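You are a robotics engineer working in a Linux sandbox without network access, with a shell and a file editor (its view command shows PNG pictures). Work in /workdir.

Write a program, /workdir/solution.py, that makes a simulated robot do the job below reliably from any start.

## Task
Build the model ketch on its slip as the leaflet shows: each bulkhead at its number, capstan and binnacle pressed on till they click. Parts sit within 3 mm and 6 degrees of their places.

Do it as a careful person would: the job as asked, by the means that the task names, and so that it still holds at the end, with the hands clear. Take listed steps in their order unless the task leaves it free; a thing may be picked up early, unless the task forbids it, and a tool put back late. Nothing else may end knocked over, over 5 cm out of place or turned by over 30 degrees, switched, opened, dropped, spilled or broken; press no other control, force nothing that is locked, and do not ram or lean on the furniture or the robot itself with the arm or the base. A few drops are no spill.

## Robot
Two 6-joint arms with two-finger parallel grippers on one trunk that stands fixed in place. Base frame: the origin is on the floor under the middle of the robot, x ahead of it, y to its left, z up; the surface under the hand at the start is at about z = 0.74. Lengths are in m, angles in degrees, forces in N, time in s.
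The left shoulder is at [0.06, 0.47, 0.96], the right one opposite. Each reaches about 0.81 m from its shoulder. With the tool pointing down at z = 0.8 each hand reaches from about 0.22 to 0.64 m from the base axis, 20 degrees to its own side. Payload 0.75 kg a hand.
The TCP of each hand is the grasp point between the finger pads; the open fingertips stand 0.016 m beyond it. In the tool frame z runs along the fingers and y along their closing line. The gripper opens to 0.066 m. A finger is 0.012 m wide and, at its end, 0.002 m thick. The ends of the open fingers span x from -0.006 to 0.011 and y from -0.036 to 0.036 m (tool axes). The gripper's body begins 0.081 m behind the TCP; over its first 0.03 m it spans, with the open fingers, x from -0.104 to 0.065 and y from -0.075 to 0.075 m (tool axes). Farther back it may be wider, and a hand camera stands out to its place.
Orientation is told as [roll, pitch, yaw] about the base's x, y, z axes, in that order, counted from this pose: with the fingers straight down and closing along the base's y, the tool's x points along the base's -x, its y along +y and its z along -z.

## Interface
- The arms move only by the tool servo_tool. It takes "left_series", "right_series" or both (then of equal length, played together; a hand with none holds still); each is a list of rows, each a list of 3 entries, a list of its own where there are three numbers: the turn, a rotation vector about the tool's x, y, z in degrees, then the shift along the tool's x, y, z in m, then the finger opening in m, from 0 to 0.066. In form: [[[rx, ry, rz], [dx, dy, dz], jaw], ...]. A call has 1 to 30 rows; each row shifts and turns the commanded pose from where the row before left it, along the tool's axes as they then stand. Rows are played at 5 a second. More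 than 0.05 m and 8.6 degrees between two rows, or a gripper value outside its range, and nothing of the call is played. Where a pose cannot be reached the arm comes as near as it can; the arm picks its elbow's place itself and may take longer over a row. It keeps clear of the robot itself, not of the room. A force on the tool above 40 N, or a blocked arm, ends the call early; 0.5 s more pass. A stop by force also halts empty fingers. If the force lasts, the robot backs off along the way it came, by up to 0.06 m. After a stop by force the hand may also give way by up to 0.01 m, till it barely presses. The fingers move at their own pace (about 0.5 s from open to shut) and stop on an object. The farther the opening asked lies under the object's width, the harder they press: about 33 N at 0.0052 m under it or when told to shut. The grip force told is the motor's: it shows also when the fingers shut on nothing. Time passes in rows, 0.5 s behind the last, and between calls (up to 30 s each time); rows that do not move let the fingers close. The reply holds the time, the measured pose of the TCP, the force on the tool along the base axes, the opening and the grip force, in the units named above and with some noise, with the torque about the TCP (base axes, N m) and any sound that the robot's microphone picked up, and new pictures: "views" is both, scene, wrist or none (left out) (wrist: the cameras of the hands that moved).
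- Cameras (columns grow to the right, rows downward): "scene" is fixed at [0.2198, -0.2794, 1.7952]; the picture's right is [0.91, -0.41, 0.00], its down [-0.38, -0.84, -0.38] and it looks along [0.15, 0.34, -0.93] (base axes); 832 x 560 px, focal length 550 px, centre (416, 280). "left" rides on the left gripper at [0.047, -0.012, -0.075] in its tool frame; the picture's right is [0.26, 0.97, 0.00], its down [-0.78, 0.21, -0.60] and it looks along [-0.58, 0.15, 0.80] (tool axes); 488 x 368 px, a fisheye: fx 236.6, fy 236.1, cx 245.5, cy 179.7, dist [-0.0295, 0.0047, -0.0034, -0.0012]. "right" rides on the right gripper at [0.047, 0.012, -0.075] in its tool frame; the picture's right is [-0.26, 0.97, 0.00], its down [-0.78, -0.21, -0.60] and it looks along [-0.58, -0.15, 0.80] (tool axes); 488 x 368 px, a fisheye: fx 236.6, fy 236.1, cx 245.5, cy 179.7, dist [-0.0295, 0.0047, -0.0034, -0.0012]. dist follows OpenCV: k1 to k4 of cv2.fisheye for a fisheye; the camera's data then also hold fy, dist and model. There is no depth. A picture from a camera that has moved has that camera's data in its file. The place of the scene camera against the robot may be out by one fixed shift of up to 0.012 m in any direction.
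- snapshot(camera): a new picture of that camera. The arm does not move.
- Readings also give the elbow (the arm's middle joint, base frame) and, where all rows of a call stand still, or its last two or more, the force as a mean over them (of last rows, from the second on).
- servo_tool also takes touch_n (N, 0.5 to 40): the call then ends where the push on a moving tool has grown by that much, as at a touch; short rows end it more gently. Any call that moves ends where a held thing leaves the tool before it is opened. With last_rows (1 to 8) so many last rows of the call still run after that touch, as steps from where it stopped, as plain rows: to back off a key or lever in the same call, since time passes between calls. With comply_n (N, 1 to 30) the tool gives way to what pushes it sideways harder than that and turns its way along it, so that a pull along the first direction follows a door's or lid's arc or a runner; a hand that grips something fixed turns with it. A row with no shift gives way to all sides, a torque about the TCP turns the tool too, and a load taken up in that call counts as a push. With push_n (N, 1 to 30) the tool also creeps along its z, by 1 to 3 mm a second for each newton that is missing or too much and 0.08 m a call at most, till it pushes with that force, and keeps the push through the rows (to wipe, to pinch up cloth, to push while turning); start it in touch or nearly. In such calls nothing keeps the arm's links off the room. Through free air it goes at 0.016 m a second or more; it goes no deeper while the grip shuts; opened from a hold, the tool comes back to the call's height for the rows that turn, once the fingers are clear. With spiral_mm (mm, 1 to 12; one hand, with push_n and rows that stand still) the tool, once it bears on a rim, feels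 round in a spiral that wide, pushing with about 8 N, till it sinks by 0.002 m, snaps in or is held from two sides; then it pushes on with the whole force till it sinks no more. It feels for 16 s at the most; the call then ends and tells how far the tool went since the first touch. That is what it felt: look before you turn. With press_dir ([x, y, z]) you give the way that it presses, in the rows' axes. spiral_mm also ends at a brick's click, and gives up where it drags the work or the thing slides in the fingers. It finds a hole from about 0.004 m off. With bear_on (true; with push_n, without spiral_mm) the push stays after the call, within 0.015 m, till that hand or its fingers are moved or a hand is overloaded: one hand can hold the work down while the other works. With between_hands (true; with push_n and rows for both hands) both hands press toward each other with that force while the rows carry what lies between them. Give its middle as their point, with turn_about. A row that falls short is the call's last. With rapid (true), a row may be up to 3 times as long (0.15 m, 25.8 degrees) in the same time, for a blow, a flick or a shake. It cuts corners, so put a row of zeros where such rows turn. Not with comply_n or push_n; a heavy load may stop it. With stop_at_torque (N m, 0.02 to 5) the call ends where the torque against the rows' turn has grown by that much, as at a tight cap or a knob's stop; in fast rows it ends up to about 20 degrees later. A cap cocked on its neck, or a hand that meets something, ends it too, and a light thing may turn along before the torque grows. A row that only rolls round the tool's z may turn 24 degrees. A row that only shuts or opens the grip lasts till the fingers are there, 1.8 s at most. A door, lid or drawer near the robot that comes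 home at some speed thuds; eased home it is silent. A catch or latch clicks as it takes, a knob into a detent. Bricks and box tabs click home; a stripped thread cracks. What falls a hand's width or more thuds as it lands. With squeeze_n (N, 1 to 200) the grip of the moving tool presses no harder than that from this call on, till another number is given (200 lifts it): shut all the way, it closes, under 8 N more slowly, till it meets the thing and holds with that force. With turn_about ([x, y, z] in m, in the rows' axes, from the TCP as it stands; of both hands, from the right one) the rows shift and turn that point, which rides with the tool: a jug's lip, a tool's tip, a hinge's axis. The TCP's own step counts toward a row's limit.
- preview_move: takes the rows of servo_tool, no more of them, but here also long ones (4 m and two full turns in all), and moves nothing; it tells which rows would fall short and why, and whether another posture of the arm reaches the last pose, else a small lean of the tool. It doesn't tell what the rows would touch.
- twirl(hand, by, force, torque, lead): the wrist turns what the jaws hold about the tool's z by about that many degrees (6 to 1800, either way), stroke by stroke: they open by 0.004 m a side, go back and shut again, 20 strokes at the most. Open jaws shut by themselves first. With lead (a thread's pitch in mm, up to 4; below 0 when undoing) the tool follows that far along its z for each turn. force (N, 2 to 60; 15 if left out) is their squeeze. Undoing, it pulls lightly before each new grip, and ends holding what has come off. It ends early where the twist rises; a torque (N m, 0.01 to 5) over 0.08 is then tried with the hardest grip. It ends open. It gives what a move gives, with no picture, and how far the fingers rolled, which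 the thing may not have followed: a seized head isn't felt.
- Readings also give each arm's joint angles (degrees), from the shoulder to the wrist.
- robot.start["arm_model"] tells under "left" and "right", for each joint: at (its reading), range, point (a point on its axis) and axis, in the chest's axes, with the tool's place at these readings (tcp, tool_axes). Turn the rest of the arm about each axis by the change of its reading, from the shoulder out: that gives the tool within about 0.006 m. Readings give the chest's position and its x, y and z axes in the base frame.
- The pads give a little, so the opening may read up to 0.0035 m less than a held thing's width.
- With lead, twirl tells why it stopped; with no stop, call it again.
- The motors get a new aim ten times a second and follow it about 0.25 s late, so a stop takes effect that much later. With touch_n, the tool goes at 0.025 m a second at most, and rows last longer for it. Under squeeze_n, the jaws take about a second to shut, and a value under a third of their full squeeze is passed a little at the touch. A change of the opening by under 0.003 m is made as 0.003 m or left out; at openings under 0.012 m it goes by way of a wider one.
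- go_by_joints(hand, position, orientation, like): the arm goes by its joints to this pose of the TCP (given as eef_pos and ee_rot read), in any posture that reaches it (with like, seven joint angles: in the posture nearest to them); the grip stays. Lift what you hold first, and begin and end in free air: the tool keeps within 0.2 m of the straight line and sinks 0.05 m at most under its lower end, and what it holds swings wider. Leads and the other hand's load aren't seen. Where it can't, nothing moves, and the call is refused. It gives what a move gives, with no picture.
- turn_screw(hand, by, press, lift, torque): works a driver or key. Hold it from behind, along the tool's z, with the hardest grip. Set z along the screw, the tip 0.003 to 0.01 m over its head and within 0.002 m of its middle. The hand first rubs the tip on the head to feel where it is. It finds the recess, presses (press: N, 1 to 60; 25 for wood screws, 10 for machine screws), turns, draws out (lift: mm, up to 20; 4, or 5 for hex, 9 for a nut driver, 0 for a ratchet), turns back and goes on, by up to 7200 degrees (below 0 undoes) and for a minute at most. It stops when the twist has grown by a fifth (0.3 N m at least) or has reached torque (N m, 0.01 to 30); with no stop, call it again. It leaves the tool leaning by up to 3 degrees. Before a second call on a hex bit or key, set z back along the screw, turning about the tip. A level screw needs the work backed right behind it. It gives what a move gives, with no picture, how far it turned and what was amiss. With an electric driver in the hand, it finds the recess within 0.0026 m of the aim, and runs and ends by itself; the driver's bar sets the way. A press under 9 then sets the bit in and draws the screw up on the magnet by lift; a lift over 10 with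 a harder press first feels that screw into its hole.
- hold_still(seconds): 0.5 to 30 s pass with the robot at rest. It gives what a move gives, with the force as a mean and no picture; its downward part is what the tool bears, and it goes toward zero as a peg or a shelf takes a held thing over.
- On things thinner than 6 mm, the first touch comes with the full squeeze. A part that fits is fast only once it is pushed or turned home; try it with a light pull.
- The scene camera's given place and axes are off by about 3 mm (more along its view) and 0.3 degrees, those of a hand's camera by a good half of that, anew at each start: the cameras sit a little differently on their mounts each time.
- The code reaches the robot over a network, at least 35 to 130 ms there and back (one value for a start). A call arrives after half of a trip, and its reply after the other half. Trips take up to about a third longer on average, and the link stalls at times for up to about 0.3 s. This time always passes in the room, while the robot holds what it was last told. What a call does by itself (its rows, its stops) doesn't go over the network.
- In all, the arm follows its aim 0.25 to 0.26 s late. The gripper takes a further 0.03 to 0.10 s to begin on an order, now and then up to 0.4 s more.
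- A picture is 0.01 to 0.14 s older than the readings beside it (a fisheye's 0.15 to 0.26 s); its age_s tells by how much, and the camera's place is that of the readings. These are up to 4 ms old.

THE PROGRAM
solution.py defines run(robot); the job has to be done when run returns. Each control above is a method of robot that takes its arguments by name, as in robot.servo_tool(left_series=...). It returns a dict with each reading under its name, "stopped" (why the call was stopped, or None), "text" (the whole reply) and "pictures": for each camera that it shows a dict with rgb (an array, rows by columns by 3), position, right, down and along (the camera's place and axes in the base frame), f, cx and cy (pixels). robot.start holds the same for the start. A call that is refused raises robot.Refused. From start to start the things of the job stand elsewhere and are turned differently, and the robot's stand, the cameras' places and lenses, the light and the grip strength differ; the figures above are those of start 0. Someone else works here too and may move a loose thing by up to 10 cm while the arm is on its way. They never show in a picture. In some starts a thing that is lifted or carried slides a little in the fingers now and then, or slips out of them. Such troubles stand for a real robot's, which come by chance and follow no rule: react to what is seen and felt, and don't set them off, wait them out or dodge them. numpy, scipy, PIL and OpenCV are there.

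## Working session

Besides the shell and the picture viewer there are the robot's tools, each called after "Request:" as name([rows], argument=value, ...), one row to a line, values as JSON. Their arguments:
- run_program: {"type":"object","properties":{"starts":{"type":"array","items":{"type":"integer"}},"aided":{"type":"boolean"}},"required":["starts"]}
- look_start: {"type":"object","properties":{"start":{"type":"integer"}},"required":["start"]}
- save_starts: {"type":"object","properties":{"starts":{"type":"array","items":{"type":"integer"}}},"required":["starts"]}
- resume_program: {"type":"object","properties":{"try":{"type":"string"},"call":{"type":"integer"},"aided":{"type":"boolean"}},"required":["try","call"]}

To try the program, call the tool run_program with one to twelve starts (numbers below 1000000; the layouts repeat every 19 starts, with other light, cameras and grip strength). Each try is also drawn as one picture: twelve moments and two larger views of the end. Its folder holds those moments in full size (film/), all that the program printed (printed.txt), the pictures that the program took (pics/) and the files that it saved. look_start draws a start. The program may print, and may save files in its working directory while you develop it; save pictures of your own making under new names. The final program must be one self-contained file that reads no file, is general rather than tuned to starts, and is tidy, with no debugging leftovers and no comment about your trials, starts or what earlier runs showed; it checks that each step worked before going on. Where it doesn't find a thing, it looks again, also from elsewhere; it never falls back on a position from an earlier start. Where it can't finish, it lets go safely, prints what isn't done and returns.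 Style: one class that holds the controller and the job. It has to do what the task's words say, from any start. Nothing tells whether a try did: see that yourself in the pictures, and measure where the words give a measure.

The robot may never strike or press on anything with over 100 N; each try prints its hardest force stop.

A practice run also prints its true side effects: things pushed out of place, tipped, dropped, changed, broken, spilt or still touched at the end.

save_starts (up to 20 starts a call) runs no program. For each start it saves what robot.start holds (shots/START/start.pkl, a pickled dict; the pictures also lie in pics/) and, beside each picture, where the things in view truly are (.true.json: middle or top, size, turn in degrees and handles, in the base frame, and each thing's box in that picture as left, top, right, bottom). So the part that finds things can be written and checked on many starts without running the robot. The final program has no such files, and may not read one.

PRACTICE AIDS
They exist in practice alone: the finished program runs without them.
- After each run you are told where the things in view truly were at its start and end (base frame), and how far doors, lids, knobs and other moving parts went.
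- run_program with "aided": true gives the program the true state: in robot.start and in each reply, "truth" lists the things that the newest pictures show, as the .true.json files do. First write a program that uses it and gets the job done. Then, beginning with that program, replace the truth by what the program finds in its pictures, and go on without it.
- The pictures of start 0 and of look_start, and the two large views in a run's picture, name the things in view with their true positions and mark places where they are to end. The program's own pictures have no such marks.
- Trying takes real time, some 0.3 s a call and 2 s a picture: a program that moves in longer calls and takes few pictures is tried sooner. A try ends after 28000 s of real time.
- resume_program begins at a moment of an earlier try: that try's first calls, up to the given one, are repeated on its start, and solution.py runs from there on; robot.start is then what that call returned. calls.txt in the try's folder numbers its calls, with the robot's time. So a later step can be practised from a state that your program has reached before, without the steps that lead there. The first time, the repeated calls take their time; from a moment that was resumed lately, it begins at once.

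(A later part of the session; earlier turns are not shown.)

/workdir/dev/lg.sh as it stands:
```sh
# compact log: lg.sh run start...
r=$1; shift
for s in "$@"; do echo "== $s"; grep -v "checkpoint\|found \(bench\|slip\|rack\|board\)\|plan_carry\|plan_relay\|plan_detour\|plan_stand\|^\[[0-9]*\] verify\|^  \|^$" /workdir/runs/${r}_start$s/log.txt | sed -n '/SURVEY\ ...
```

```bash
cd /workdir; sh dev/lg.sh 027 0 2 4 18 10
```

```text
== 0
[58] SURVEY sim 175  | [58] drag slip (0.399 0.062 0.740 y-41 t0) | [115] MOUNTED deck [0.1 0.6 -0.3]  291 | [149]  ['heard: snap'] | [155] MOUNTED capstan [0.2 -0.1 0.2]  347 | [192] push_again None binnacle | [206]  ['heard: snap'] | [212] MOUNTED binnacle [0.3 -0.1 0.6]  424 | [254] MOUNTED cabin [-0.1 -0.3 -0.2]  484 | [254] plan_pick dinghy -> [[right 0 68 (0.002 -0.005 0.002 y7 t27)] 7.23] 1.9s | [264] TROUBLE ('the fingers missed the dinghy') | [270] examine rec dinghy rec (0.645 -0.273 0.750 y-22 t0) | [275] found dinghy (0.651 -0.275 0.741 y159 t2) [1.7 7.7 0.9] 5s | [275] plan_pick dinghy -> [[right 0 80 (0.003 -0.003 -0.000 y16 t19)] 7.38] 3.3s | [286] TROUBLE ('the fingers missed the dinghy') | [292] examine rec dinghy rec (0.644 -0.277 0.766 y-39 t0) | [297] found dinghy (0.653 -0.278 0.742 y142 t2) [3. 8.9 2. ] 5s | [297] plan_pick dinghy -> [[right 0 78 (-0.000 -0.000 0.001 y5 t4)] 5.99] 3.3s | [297] TROUBLE ('no free way for the right arm') | [297] plan_pick dinghy -> [[right 0 78 (-0.000 -0.000 0.001 y5 t4)] 5.99] 3.3s | [297] TROUBLE ('no free way for the right arm') | [297] plan_pick dinghy -> [[right 0 78 (-0.000 -0.000 0.001 y5 t4)] 5.99] 3.2s | [297] TROUBLE ('no free way for the right arm') | [297] plan_pick dinghy -> [[right 0 78 (-0.000 -0.000 0.001 y5 t4)] 5.99] 3.2s | [297] TROUBLE ('no free way for the right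 arm') | [297] plan_pick dinghy -> [[right 0 78 (-0.000 -0.000 0.001 y5 t4)] 5.99] 3.2s | [297] TROUBLE ('no free way for the right arm') | [297] plan_pick dinghy -> [[right 0 78 (-0.000 -0.000 0.001 y5 t4)] 5.99] 3.3s | [297] TROUBLE ('no free way for the right arm') | [297] plan_pick dinghy -> [[right 0 78 (-0.000 -0.000 0.001 y5 t4)] 5.99] 2.8s | [297] TROUBLE ('no free way for the right arm') | [297] plan_pick dinghy -> [[right 0 78 (-0.000 -0.000 0.001 y5 t4)] 5.99] 2.8s | [297] TROUBLE ('no free way for the right arm') | [297] plan_pick dinghy -> [[right 0 78 (-0.000 -0.000 0.001 y5 t4)] 5.99] 2.9s | [297] TROUBLE ('no free way for the right arm') | [297] plan_pick dinghy -> [[right 0 78 (-0.000 -0.000 0.001 y5 t4)] 5.99] 3.2s | [297] TROUBLE ('no free way for the right arm') | [297] plan_pick dinghy -> [[right 0 78 (-0.000 -0.000 0.001 y5 t4)] 5.99] 3.3s | [297] TROUBLE ('no free way for the right arm') | [297] plan_pick dinghy -> [[right 0 78 (-0.000 -0.000 0.001 y5 t4)] 5.99] 3.2s | [297] TROUBLE ('no free way for the right arm') | [297] FAILED dinghy [237.5 -331.9 -101.2] [0.1 -2.4 5. ] sim 603 | [299] calls 299 pictures 65 sim 641 real 917 | 
== 2
[40] SURVEY sim 136  | [40] drag slip (0.292 0.025 0.740 y87 t0) | [94] MOUNTED deck [-0.2 0.3 0.6]  234 | [134] push_again None capstan | [150]  ['heard: snap'] | [156] MOUNTED capstan [-0.1 -0. 0.3]  343 | [156] plan_pick binnacle -> [[right 1 81 (0.001 0.001 -0.001 y-8 t7)] 3.31] 1.4s | [166] hand_over right binnacle (0.386 0.011 1.067 y-76 t31) 8 15 | [202]  ['heard: snap'] | [208] MOUNTED binnacle [0.1 -0. 0.1]  438 | [246] MOUNTED cabin [-0.1 0. -0.2]  498 | [246] plan_pick dinghy -> [[right 1 90 (0.001 -0.001 -0.001 y8 t5)] 3.72] 0.2s | [256] TROUBLE ('the fingers missed the dinghy') | [261] examine rec dinghy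 rec (0.309 -0.393 0.766 y83 t0) | [265] found dinghy (0.309 -0.395 0.749 y78 t2) [-0.2 -1.4 1.2] 4s | [303] MOUNTED dinghy [-0.1 -0.4 1. ]  605 | [347] MOUNTED short mast [-0. 0. 0.2]  666 | [377] feel False 6 [2.3 -0.7 33.5] q3 75 | [395] feel False 6 [2.9 2.1 34. ] q3 74 | [398] TROUBLE ('the tall mast did not go in') | [419] feel False 7 [1.6 0.3 33.1] q3 74 | [439] feel False 7 [2.5 1. 31.9] q3 73 | [442] TROUBLE ('the tall mast did not go in') | [464] feel False 7 [1.2 -1.1 31.9] q3 74 | [483] feel False 7 [0.3 1.6 31.7] q3 72 | [486] TROUBLE ('the tall mast did not go in') | [516] feel False 7 [-0.6 2.4 32.4] q3 71 | [535] feel False 7 [0.1 6. 32.2] q3 70 | [536] TROUBLE ('the tall mast did not go in') | [536] set_aside right | [536] TROUBLE LookupError('no place to put down the tall mast') | [536] set_aside right | [536] TROUBLE LookupError('no place to put down the tall mast') | [536] FAILED tall mast [-1.5 2.1 40.4] [0.1 0.8 0. ] sim 912 | [538] calls 538 pictures 111 sim 930 real 1273 | 
== 4
[41] SURVEY sim 134  | [41] drag slip (0.318 0.031 0.740 y-73 t0) | [101] MOUNTED deck [-0.1 -0. 0.2]  240 | [136]  ['heard: snap'] | [142] MOUNTED capstan [0.3 0.1 0.7]  294 | [142] plan_pick binnacle -> [[right 8 71 (0.000 0.000 0.000 y0 t0)] 2.62] 0.2s | [153] hand_over right binnacle (0.288 0.014 1.065 y134 t38) 4 9 | [186]  ['heard: snap'] | [192] MOUNTED binnacle [-0. -0.1 0.6]  389 | [233] MOUNTED cabin [0. -0.1 -0.3]  456 | [245] REPLY servo_tool stopped in row 25 (right hand): the held thing left the tool; the commanded pose is now | [245] TROUBLE ('the right arm stopped short: stopped in row 25 (right hand): the held thing left the tool; the | [250] examine rec dinghy rec (0.511 0.054 0.766 y93 t0) | [254] found dinghy (0.515 0.054 0.756 y94 t16) [-3. -0.3 -0.1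] 5s | [254] plan_pick dinghy -> [[left 1 90 (0.000 0.000 0.000 y0 t0)] 1.74] 0.0s | [264] hand_over left dinghy (0.350 0.069 1.067 y-160 t90) 1 12 | [303] MOUNTED dinghy [0.3 0.3 1.7]  588 | [365] MOUNTED short mast [0. -0.1 0.4]  665 | [418] MOUNTED tall mast [-0. -0.1 1. ]  737 | [421] calls 421 pictures 82 sim 754 real 990 | 
== 18
[41] SURVEY sim 134  | [41] drag slip (0.398 -0.059 0.740 y-173 t0) | [119] MOUNTED deck [-0.4 0.1 0.4]  252 | [166] push_again None capstan | [180]  ['heard: snap'] | [186] MOUNTED capstan [-0.1 0. 0.7]  337 | [186] plan_pick binnacle -> [[right 1 89 (0.000 0.000 0.000 y0 t0)] 1.29] 0.2s | [197] hand_over right binnacle (0.290 -0.068 1.076 y-55 t71) 7 21 | [197] TROUBLE ('no free way for the right arm') | [197] hand_over right binnacle (0.290 -0.068 1.076 y-55 t71) 7 21 | [197] TROUBLE ('no free way for the right arm') | [197] hand_over right binnacle (0.290 -0.068 1.076 y-55 t71) 7 21 | [197] TROUBLE ('no free way for the right arm') | [197] hand_over right binnacle (0.290 -0.068 1.076 y-55 t71) 7 21 | [197] TROUBLE ('no free way for the right arm') | [197] set_aside right | [197] put_down right binnacle (0.324 -0.285 0.757 y-150 t90) | [197] TROUBLE ('no free way for the right arm') | [197] set_aside right | [197] put_down right binnacle (0.324 -0.285 0.757 y-150 t90) | [197] TROUBLE ('no free way for the right arm') | [197] set_aside right | [197] put_down right binnacle (0.324 -0.285 0.757 y-150 t90) | [197] TROUBLE ('no free way for the right arm') | [197] set_aside right | [197] put_down right binnacle (0.324 -0.285 0.757 y-150 t90) | [197] TROUBLE ('no free way for the right arm') | [197] set_aside right | [197] put_down right binnacle (0.324 -0.285 0.757 y-150 t90) | [197] TROUBLE ('no free way for the right arm') | [197] set_aside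 right | [197] put_down right binnacle (0.324 -0.285 0.757 y-150 t90) | [197] TROUBLE ('no free way for the right arm') | [197] set_aside right | [197] put_down right binnacle (0.324 -0.285 0.757 y-150 t90) | [197] TROUBLE ('no free way for the right arm') | [197] set_aside right | [197] put_down right binnacle (0.324 -0.285 0.757 y-150 t90) | [197] TROUBLE ('no free way for the right arm') | [197] set_aside right | [197] put_down right binnacle (0.324 -0.285 0.757 y-150 t90) | [197] TROUBLE ('no free way for the right arm') | [197] set_aside right | [197] put_down right binnacle (0.324 -0.285 0.757 y-150 t90) | [197] TROUBLE ('no free way for the right arm') | [197] set_aside right | [197] put_down right binnacle (0.324 -0.285 0.757 y-150 t90) | [197] TROUBLE ('no free way for the right arm') | [197] FAILED binnacle [80.3 -279. -9.2] [71.8 -51. 0. ] sim 390 | [197] Traceback (most recent call last): | : no free way for the right arm | [197] calls 197 pictures 41 sim 390 real 568 | 
== 10
[39] SURVEY sim 125  | [39] drag slip (0.356 0.044 0.740 y-81 t0) | [95] MOUNTED deck [0.2 0.3 0. ]  227 | [129]  ['heard: snap'] | [135] MOUNTED capstan [0. -0.1 0.2]  287 | [135] plan_pick binnacle -> [[right 0 83 (0.000 0.000 0.000 y0 t0)] 0.62] 0.2s | [147] hand_over right binnacle (0.306 -0.125 1.071 y-108 t64) 8 9 | [181]  ['heard: snap'] | [187] MOUNTED binnacle [-0. 0. 0.]  382 | [228] MOUNTED cabin [0.3 0.2 -0.2]  444 | [267] MOUNTED dinghy [0.1 0.1 1.7]  515 | [320] MOUNTED short mast [0.2 -0.1 0.6]  597 | [362] MOUNTED tall mast [0.1 -0.2 0.7]  656 | [365] calls 365 pictures 72 sim 670 real 892 | 
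```

```bash
cd /workdir; wc -l src/* dev/*.py | tail -80
```

```text
   112 src/arm.py
   216 src/find.py
   114 src/fit.py
   347 src/geo.py
   316 src/job.py
   234 src/kit.py
   248 src/move.py
   214 src/plan.py
   187 src/seek.py
   165 src/world.py
     9 dev/a2.py
    31 dev/base0.py
    66 dev/base1.py
    29 dev/c1.py
    19 dev/c10.py
    15 dev/c11.py
    19 dev/c12.py
    14 dev/c13.py
    27 dev/c14.py
     9 dev/c15.py
    24 dev/c16.py
    23 dev/c2.py
    29 dev/c20.py
     9 dev/c21.py
    11 dev/c22.py
     9 dev/c23.py
    15 dev/c24.py
     7 dev/c25.py
    16 dev/c26.py
    23 dev/c27.py
    11 dev/c28.py
     9 dev/c29.py
     7 dev/c3.py
    17 dev/c30.py
     8 dev/c31.py
    12 dev/c32.py
    32 dev/c4.py
    31 dev/c5.py
    30 dev/c6.py
    12 dev/c7.py
     4 dev/c8.py
    11 dev/c9.py
    27 dev/e1.py
    11 dev/e2.py
    53 dev/e3.py
    30 dev/e4.py
    12 dev/e5.py
    16 dev/e6.py
    12 dev/e7.py
    44 dev/e8.py
    27 dev/e9.py
    11 dev/ed.py
     2 dev/fake.py
   123 dev/harness.py
    30 dev/kin.py
    14 dev/kin0.py
     8 dev/lg.py
  2153 dev/lib.py
    10 dev/m1.py
    14 dev/m2.py
    11 dev/m3.py
     8 dev/m4.py
     7 dev/m5.py
     6 dev/m6.py
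     4 dev/m7.py
     7 dev/m8.py
     9 dev/m9.py
    14 dev/mont.py
    56 dev/p1.py
    34 dev/shapes.py
    21 dev/t1.py
    18 dev/t2.py
    21 dev/t3.py
    31 dev/t4.py
   121 dev/tools.py
    13 dev/truth.py
  5719 total
```

```bash
cd /workdir; cat src/job.py
```

```text
    # ------------------------------------------------------------ taking and releasing

    def take(self, arm, thing, turned, k, skew=np.eye(4)):
        """Grip a thing that stands still. One that is gripped askew is only good for putting down in a better place."""
        thing.local = thing.local @ thing.turns[turned]
        grip, width = thing.grasps.poses[0, k], thing.grasps.widths[k]
        arm.jaw = WIDEST
        self.travel(arm, shifted(self.place(thing) @ grip @ skew, Z * 0.05))
        self.confirm(arm, thing)
        goal, askew = self.place(thing) @ grip @ skew, skew[1, 1] < 0.98
        arm.jaw, _ = self.opening(goal, width, self.obstacles())
        thing.picks += 1
        self.glide(arm, shifted(goal, Z * 0.04), shifted(goal, Z * 0.016), pace=0.008)
        if not self.lower(arm, arm, goal, 0, 7 * MM, 4 * MM, 0.7) and self.height(arm, goal) > 2.5 * MM:
            thing.lost = True
            raise RuntimeError(f'the fingers landed on something by the {thing.name}')
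        self.ease(arm)
        self.grip(arm, thing, grip, width, 0.012 * askew)
        thing.snags = SNAGS * askew

    def grip(self, arm, thing, grip, width, doubt=0):
        thing.touched, thing.grip = True, grip
        self.set_jaw(arm, 0.0)
        if not -4.5 * MM - doubt < arm.width - width < 2.5 * MM + doubt:
            thing.lost = True
            raise RuntimeError(f'the fingers missed the {thing.name}')

    def confirm(self, arm, thing):
        """Look whether a thing is still where it was."""
        root, view = self.root(thing), self.snap(arm.camera)
        self.observe(view, *[self.board] * (root.host is not None))
        for shift, angle in ((1.5 * MM, 0.7 * DEG), (8 * MM, 5 * DEG)):
            self.loosen(root, (shift, shift, 0), (0, 0, angle))
            self.loosen(thing, 0.15 * shift, 0.15 * angle)
            if self.shows(view, thing) is not False:
                return
        (thing if root is thing or self.shows(view, root) else root).lost = True
        raise RuntimeError(f'the {thing.name} is not where it was')

    def pinch(self, arm, part):
        """Hang a part on the hand that grips it. The fingers square it up and centre it; along them it lies as it may."""
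        slide = inverse(self.place(arm) @ PADS) @ self.place(part) @ part.grip @ PADS
        slide = pose(slide[:3, 3] * (1, 0, 1), turn(Y * difference(slide, np.eye(4))[4]))
        self.put(part, arm, PADS @ slide @ inverse(part.grip @ PADS), *IN_HAND)
        arm.held = part

    def lift(self, arm, part):
        self.pinch(arm, part)
        here, part.pressed, part.clicked = self.place(arm), False, False
        self.glide(arm, *[shifted(here, Z * height) for height in (0.004, 0.01, 0.018, 0.028, 0.07)], pace=0.014)

    def let_go(self, arm, parent):
        self.ease(arm)
        part, arm.held = arm.held, None
        self.hang(part, parent, 2 * MM, 3 * DEG)
        self.withdraw(arm)

    def withdraw(self, arm, rises=(0.5, 0, 1)):
        """Open the fingers and draw them back the freest way."""
        here, obstacles = self.place(arm), self.obstacles() + self.bodies(self.other(arm))
        if arm.jaw == 0:
            self.set_jaw(arm, self.opening(here, arm.width + 2 * MM, obstacles)[0])
        ways = [unit(Z * share - here[:3, 2] * (1 - share)) for share in rises]
        way = max(ways, key=lambda way: sum(clearance(hand_bodies(shifted(here, way * s), arm.width), obstacles, 0.012)
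                                            for s in (0.008, 0.016, 0.03, 0.05)))
        self.glide(arm, *[shifted(here, way * s) for s in (0.006, 0.016, 0.05)], pace=0.014)

    def put_down(self, arm, part, goal):
        self.travel(arm, shifted(self.tool_for(arm, part, goal), Z * 0.04))
        self.glide(arm, shifted(self.tool_for(arm, part, goal), Z * 0.012))
        self.lower(arm, part, goal, -8 * MM, 6 * MM)
        self.let_go(arm, None)
        part.lost = True

    def hand_over(self, giver, part, hold, turned, k):
        """Hold a part out and take it with the other hand."""
        taker, grip, width = self.other(giver), part.grasps.poses[turned, k], part.grasps.widths[k]
        self.travel(giver, self.tool_for(giver, part, hold))
        taker.jaw = WIDEST
        self.travel(taker, self.place(part) @ grip @ pose(-Z * 0.09))
        self.see_held(giver, part, [self.snap(giver.camera), self.snap(taker.camera)])
        if np.linalg.norm(difference(self.place(part), hold) * (1, 1, 1, 0.1, 0.1, 0.1)) > 0.025:
            raise RuntimeError(f'the {part.name} has shifted in the hand')
        taker.jaw, goal = min(width + 0.014, WIDEST), self.place(part) @ grip
        self.glide(taker, goal @ pose(-Z * 0.05), goal @ pose(-Z * 0.022))
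        for back in (0.014, 0.007, 0):
            self.play(taker, [shifted(taker.aim, 0.8 * difference(goal @ pose(-Z * back), self.place(taker))[:3])], stride=5 * MM)
        self.grip(taker, part, grip, width)
        self.pinch(taker, part)
        self.loosen(part, MM, 2 * DEG, PADS[:3, 3])
        giver.held = None
        self.withdraw(giver, (0,))

    def drag(self, base, goal):
        """Slide a base over the bench."""
        arm, turned, k = self.plan_drag(base, goal)
        self.take(arm, base, turned, k)
        grip = inverse(self.place(base)) @ self.place(arm)
        try:
            self.glide(arm, goal @ grip, pace=0.008)
        finally:
            moved = self.place(arm) @ inverse(grip)
            self.put(base, None, flat_pose(*moved[:2, 3], TABLE, yaw_of(moved)), (6 * MM, 6 * MM, 0.4 * MM),
                     (0.1 * DEG, 0.1 * DEG, 4 * DEG))
        self.withdraw(arm)
        self.set_jaw(arm, WIDEST)
        self.confirm(arm, base)

    # ------------------------------------------------------------ fitting a part

    def watch(self, arm, part, tool):
        """Have the other hand's camera look at a held part and at its seat, from another side than the last time."""
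        point = self.seat(part)[:3, 3] + Z * (part.entry + 0.015)
        helper, things = self.other(arm), [self.things[part.host], part]
        avoid = hand_bodies(shifted(tool, Z * part.entry / 2), WIDEST)
        for sights, ranges in ((part.sights, (0.13, 0.18, 0.25)), ((), (0.13, 0.18, 0.25, 0.32, 0.4))):
            q = self.viewpoint(helper, point, things, sights, ranges, avoid, tool[:3, 1])
            if q is not None:
                helper.jaw = WIDEST
                self.travel(helper, q)
                part.sights = [self.sight(helper.camera, point)]
                return

    def see_hull(self, *cameras):
        """Take pictures and measure the hull in them; the slip may have been pushed."""
        views, hull = [self.snap(camera) for camera in cameras], [self.slip] + [self.deck] * (self.deck.parent is self.slip)
        for shift, angle in ((MM, 0.5 * DEG), (8 * MM, 4 * DEG)):
            self.loosen(self.slip, (shift, shift, 0), (0, 0, angle))
            if any([any(self.observe(view, *hull).values()) for view in views]):
                return views
        self.slip.lost = True
        raise RuntimeError('the slip is not where it was')

    def see_held(self, arm, part, views):
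        """Measure a held part, which may have slid in the fingers."""
        self.loosen(part, (1.2 * MM, 0.2 * MM, 1.2 * MM), (0.3 * DEG, 2 * DEG, 0.3 * DEG), PADS[:3, 3])
        fits = [self.measure(view, part) for view in views]
        if any(fit.good for fit in fits) and all(fit.share > 0.7 * part.least or fit.count < 20 for fit in fits):
            return
        tool = self.place(arm)
        fit = any_slide(views, part, tool, part.local, self.shapes(part))
        shows = fit.share > 0.9 * part.least
        self.put(part, arm, inverse(tool) @ fit.pose if shows else part.local, *IN_HAND)
        if not shows or not any([self.measure(view, part).good for view in views]):
            raise RuntimeError(f'the {part.name} does not show in the hand')

    def fit(self, arm, part, turned):
        """Put a held part into its seat and release it."""
        tool = self.tool_for(arm, part, self.seat(part) @ turned)
        self.travel(arm, shifted(tool, Z * (part.entry + 0.036)))
        self.watch(arm, part, tool)
        for attempt in range(5):
            self.see_held(arm, part, self.see_hull(self.other(arm).camera, arm.camera))
            goal = shifted(self.seat(part) @ turned, aim_off(part.tries))
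            error = difference(self.place(part), goal)
            if np.linalg.norm(error[:2]) < (0.9 + 0.4 * attempt) * MM and np.linalg.norm(error[3:]) < 1.5 * DEG and error[2] < part.entry + 7 * MM:
                if self.feel_in(arm, part, goal):
                    break
                part.tries += 1
                self.glide(arm, shifted(self.place(arm), Z * (part.entry + 0.012 - self.height(part, goal))))
            elif self.plan_fit(arm, part) is None:
                return
            elif attempt < 4:
                self.close_in(arm, part, goal, part.entry + 3.5 * MM)
        else:
            raise RuntimeError(f'the {part.name} did not go in')
        self.lower(arm, part, goal, 6 * MM, 10 * MM, 8 * MM, 0)
        self.push_home(arm, part, 3)

    def feel_in(self, arm, part, goal):
        """Lower a part until its seat has caught it; where it lands on a rim, rub it round lightly."""
        self.lower(arm, part, goal, part.caught + 0.012, 5.5 * MM, 5 * MM)
        for radius in (2.5 * MM, 4 * MM, None):
            if self.lower(arm, part, goal, part.caught, 5.5 * MM, 2.5 * MM):
                return True
            if radius:
                self.play(arm, [shifted(arm.aim, (x, y, 0)) for x, y in circle(0, 0, radius, 8)] + [arm.aim])
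        return False

    def push_home(self, arm, part, force):
        """Push a held part into its seat with about that force, or until it clicks if it has to; then release it."""
        goal = self.seat(part)
        self.lower(arm, part, goal, -6 * MM, 6 * MM, 4 * MM, 0)
        aim, tool = arm.aim, self.place(arm)
        for _ in range(14 if part.clicks and (part.pressed or tool[2, 2] < -0.8) else force // 3):
            if part.clicked or self.reply[arm.name + '_wrist_force'][2] > 34 or self.height(part, goal) < -6 * MM:
                break
            self.press(arm, tool, 3)
        self.play(arm, [shifted(aim, Z * self.height(arm, tool))], rest=0, stride=8 * MM)
        self.let_go(arm, self.things[part.host])
        self.check_seat(part, self.other(arm).camera, arm.camera)

    def push_again(self, arm, part):
        """Push a part that has stuck on its way in; arm is the one that holds it, or None."""
        if arm is None:
            arm = self.seize(part)
            self.pinch(arm, part)
            part.pressed = True
        self.push_home(arm, part, 12 if part.pressed else 3)

    def check_seat(self, part, *cameras):
        """Measure a released part; it may have sunk home or stayed as it was."""
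        host, released, views = self.things[part.host], part.local, self.see_hull(*cameras)
        rise = max(released[2, 3] - part.seat[2, 3], 0) / 2
        home = shifted(part.seat @ self.nearest_turn(part), Z * rise)
        for local, shift, angle in ((home, (0.6 * MM, 0.6 * MM, rise + 1.5 * MM), DEG), (released, 5 * MM, 8 * DEG)):
            self.put(part, host, local, shift, angle)
            if any([self.measure(view, part).good for view in views]):
                return
        part.lost = True

    def nearest_turn(self, part):
        axes = (inverse(self.seat(part)) @ self.place(part))[:3, :3]
        return max(part.turns, key=lambda turned: np.sum(turned[:3, :3] * axes))

    def misfit(self, part):
        """The step from a part's seat to the part."""
        return difference(self.place(part), self.seat(part) @ self.nearest_turn(part)) * (1, 1, 1, 1, 1, len(part.turns) <= 2)

    def caught(self, part):
        step = self.misfit(part)
        return np.linalg.norm(step[:2]) < 2.5 * MM and step[2] < part.caught and np.linalg.norm(step[3:]) < 6 * DEG

    def seated(self, part):
        if part.lost or self.holder(part):
            return False
        step = self.misfit(part)
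        home = part.clicked or not part.clicks or part.pressed and step[2] < 0.7 * MM
        return home and np.linalg.norm(step[:3]) < 2.2 * MM and np.linalg.norm(step[3:]) < 4 * DEG

    def holder(self, part):
        return next((arm for arm in self.arms.values() if arm.held is part), None)

    # ------------------------------------------------------------ the job

    def make_room(self, part):
        """Draw the rack and the slip within reach for a part and for those that follow it."""
        ahead = self.parts[next(k for k, other in enumerate(self.parts) if other is part):]
        if part.parent is self.rack and not np.isfinite(self.best_turns(self.pick_options(part))).any():
            stand = self.plan_stand(self.rack, [self.pick_needs(other) for other in ahead if other.parent is self.rack])
            if stand is not None:
                self.drag(self.rack, stand)
        group = [other for other in ahead if other.name[:4] == 'bulk' or part.name[:4] != 'bulk']
        stand = self.plan_stand(self.slip, [self.seat_needs(other) for other in group if not other.lost])
        if stand is not None:
            self.drag(self.slip, stand)

    def seize(self, part):
        """Grip a part, if possible in a way that lets it be fitted; tells with which arm."""
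        if len(part.turns) > 2 and abs(self.place(part)[2, 2]) < 0.95:
            axes = self.place(part)
            part.local = part.local @ flat_pose(0, 0, 0, np.arctan2(axes[2, 1], axes[2, 0]))
        plan, cost = self.plan_carry(part)
        if (cost > 3 or part.name in ('bulkhead 1', 'deck')) and not self.caught(part):
            self.make_room(part)
            plan, cost = self.plan_carry(part)
        if cost > 6 and not self.caught(part):
            pick, pick_cost = self.plan_pick(part)
            plan = pick if pick_cost + 3 < cost else plan
        if plan is None:
            raise LookupError(f'no way to take the {part.name}')
        self.take(plan[0], part, *plan[1:])
        return plan[0]

    def set_aside(self, arm):
        """Put down what a hand holds."""
        part = arm.held
        goal, _ = self.plan_relay(arm, part, inverse(part.local), arm.width, self.fit_costs(part))
        if goal is None:
            raise LookupError(f'no place to put down the {part.name}')
        self.put_down(arm, part, goal)

    def advance(self, part):
        """Do the next thing that brings a part to its seat."""
        lost, arm = [thing for thing in (self.slip, self.rack, part) if thing.lost], self.holder(part)
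        if lost:
            self.find(lost[0])
        elif self.caught(part) and (arm or not part.pressed):
            self.push_again(arm, part)
        elif arm is None:
            self.lift(self.seize(part), part)
        elif part.snags >= SNAGS:
            self.set_aside(arm)
        elif (turned := self.plan_fit(arm, part)) is not None:
            self.fit(arm, part, turned)
        elif detour := self.plan_detour(arm, part, inverse(part.local), arm.width):
            detour[0](*detour[1:])
        else:
            self.set_aside(arm)

    def recover(self):
        """After a step that failed: note what was dropped, and bring empty hands clear."""
        for arm in self.arms.values():
            if arm.held and arm.width < 2 * MM:
                self.put(arm.held, None, pose((*self.middle(arm.held)[:2], TABLE)), 0.05, 30 * DEG)
                arm.held.lost, arm.held = True, None
            self.ease(arm)
            if not arm.held and clearance(self.bodies(arm), self.obstacles() + self.bodies(self.other(arm)), 0.015) < 0.015:
                self.withdraw(arm)

    def mount(self, part):
        """Bring a part to its seat, whatever goes wrong on the way; tells whether it is there."""
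        patience, failed = 30, False
        while patience > 0 and not self.seated(part):
            patience -= 1
            try:
                if failed:
                    self.recover()
                self.advance(part)
                failed = False
            except (RuntimeError, LookupError, self.robot.Refused) as trouble:
                print(f'{part.name}: {trouble}')
                patience -= 12 if isinstance(trouble, LookupError) else 1
                part.snags, failed = part.snags + 1, True
        return self.seated(part)
```

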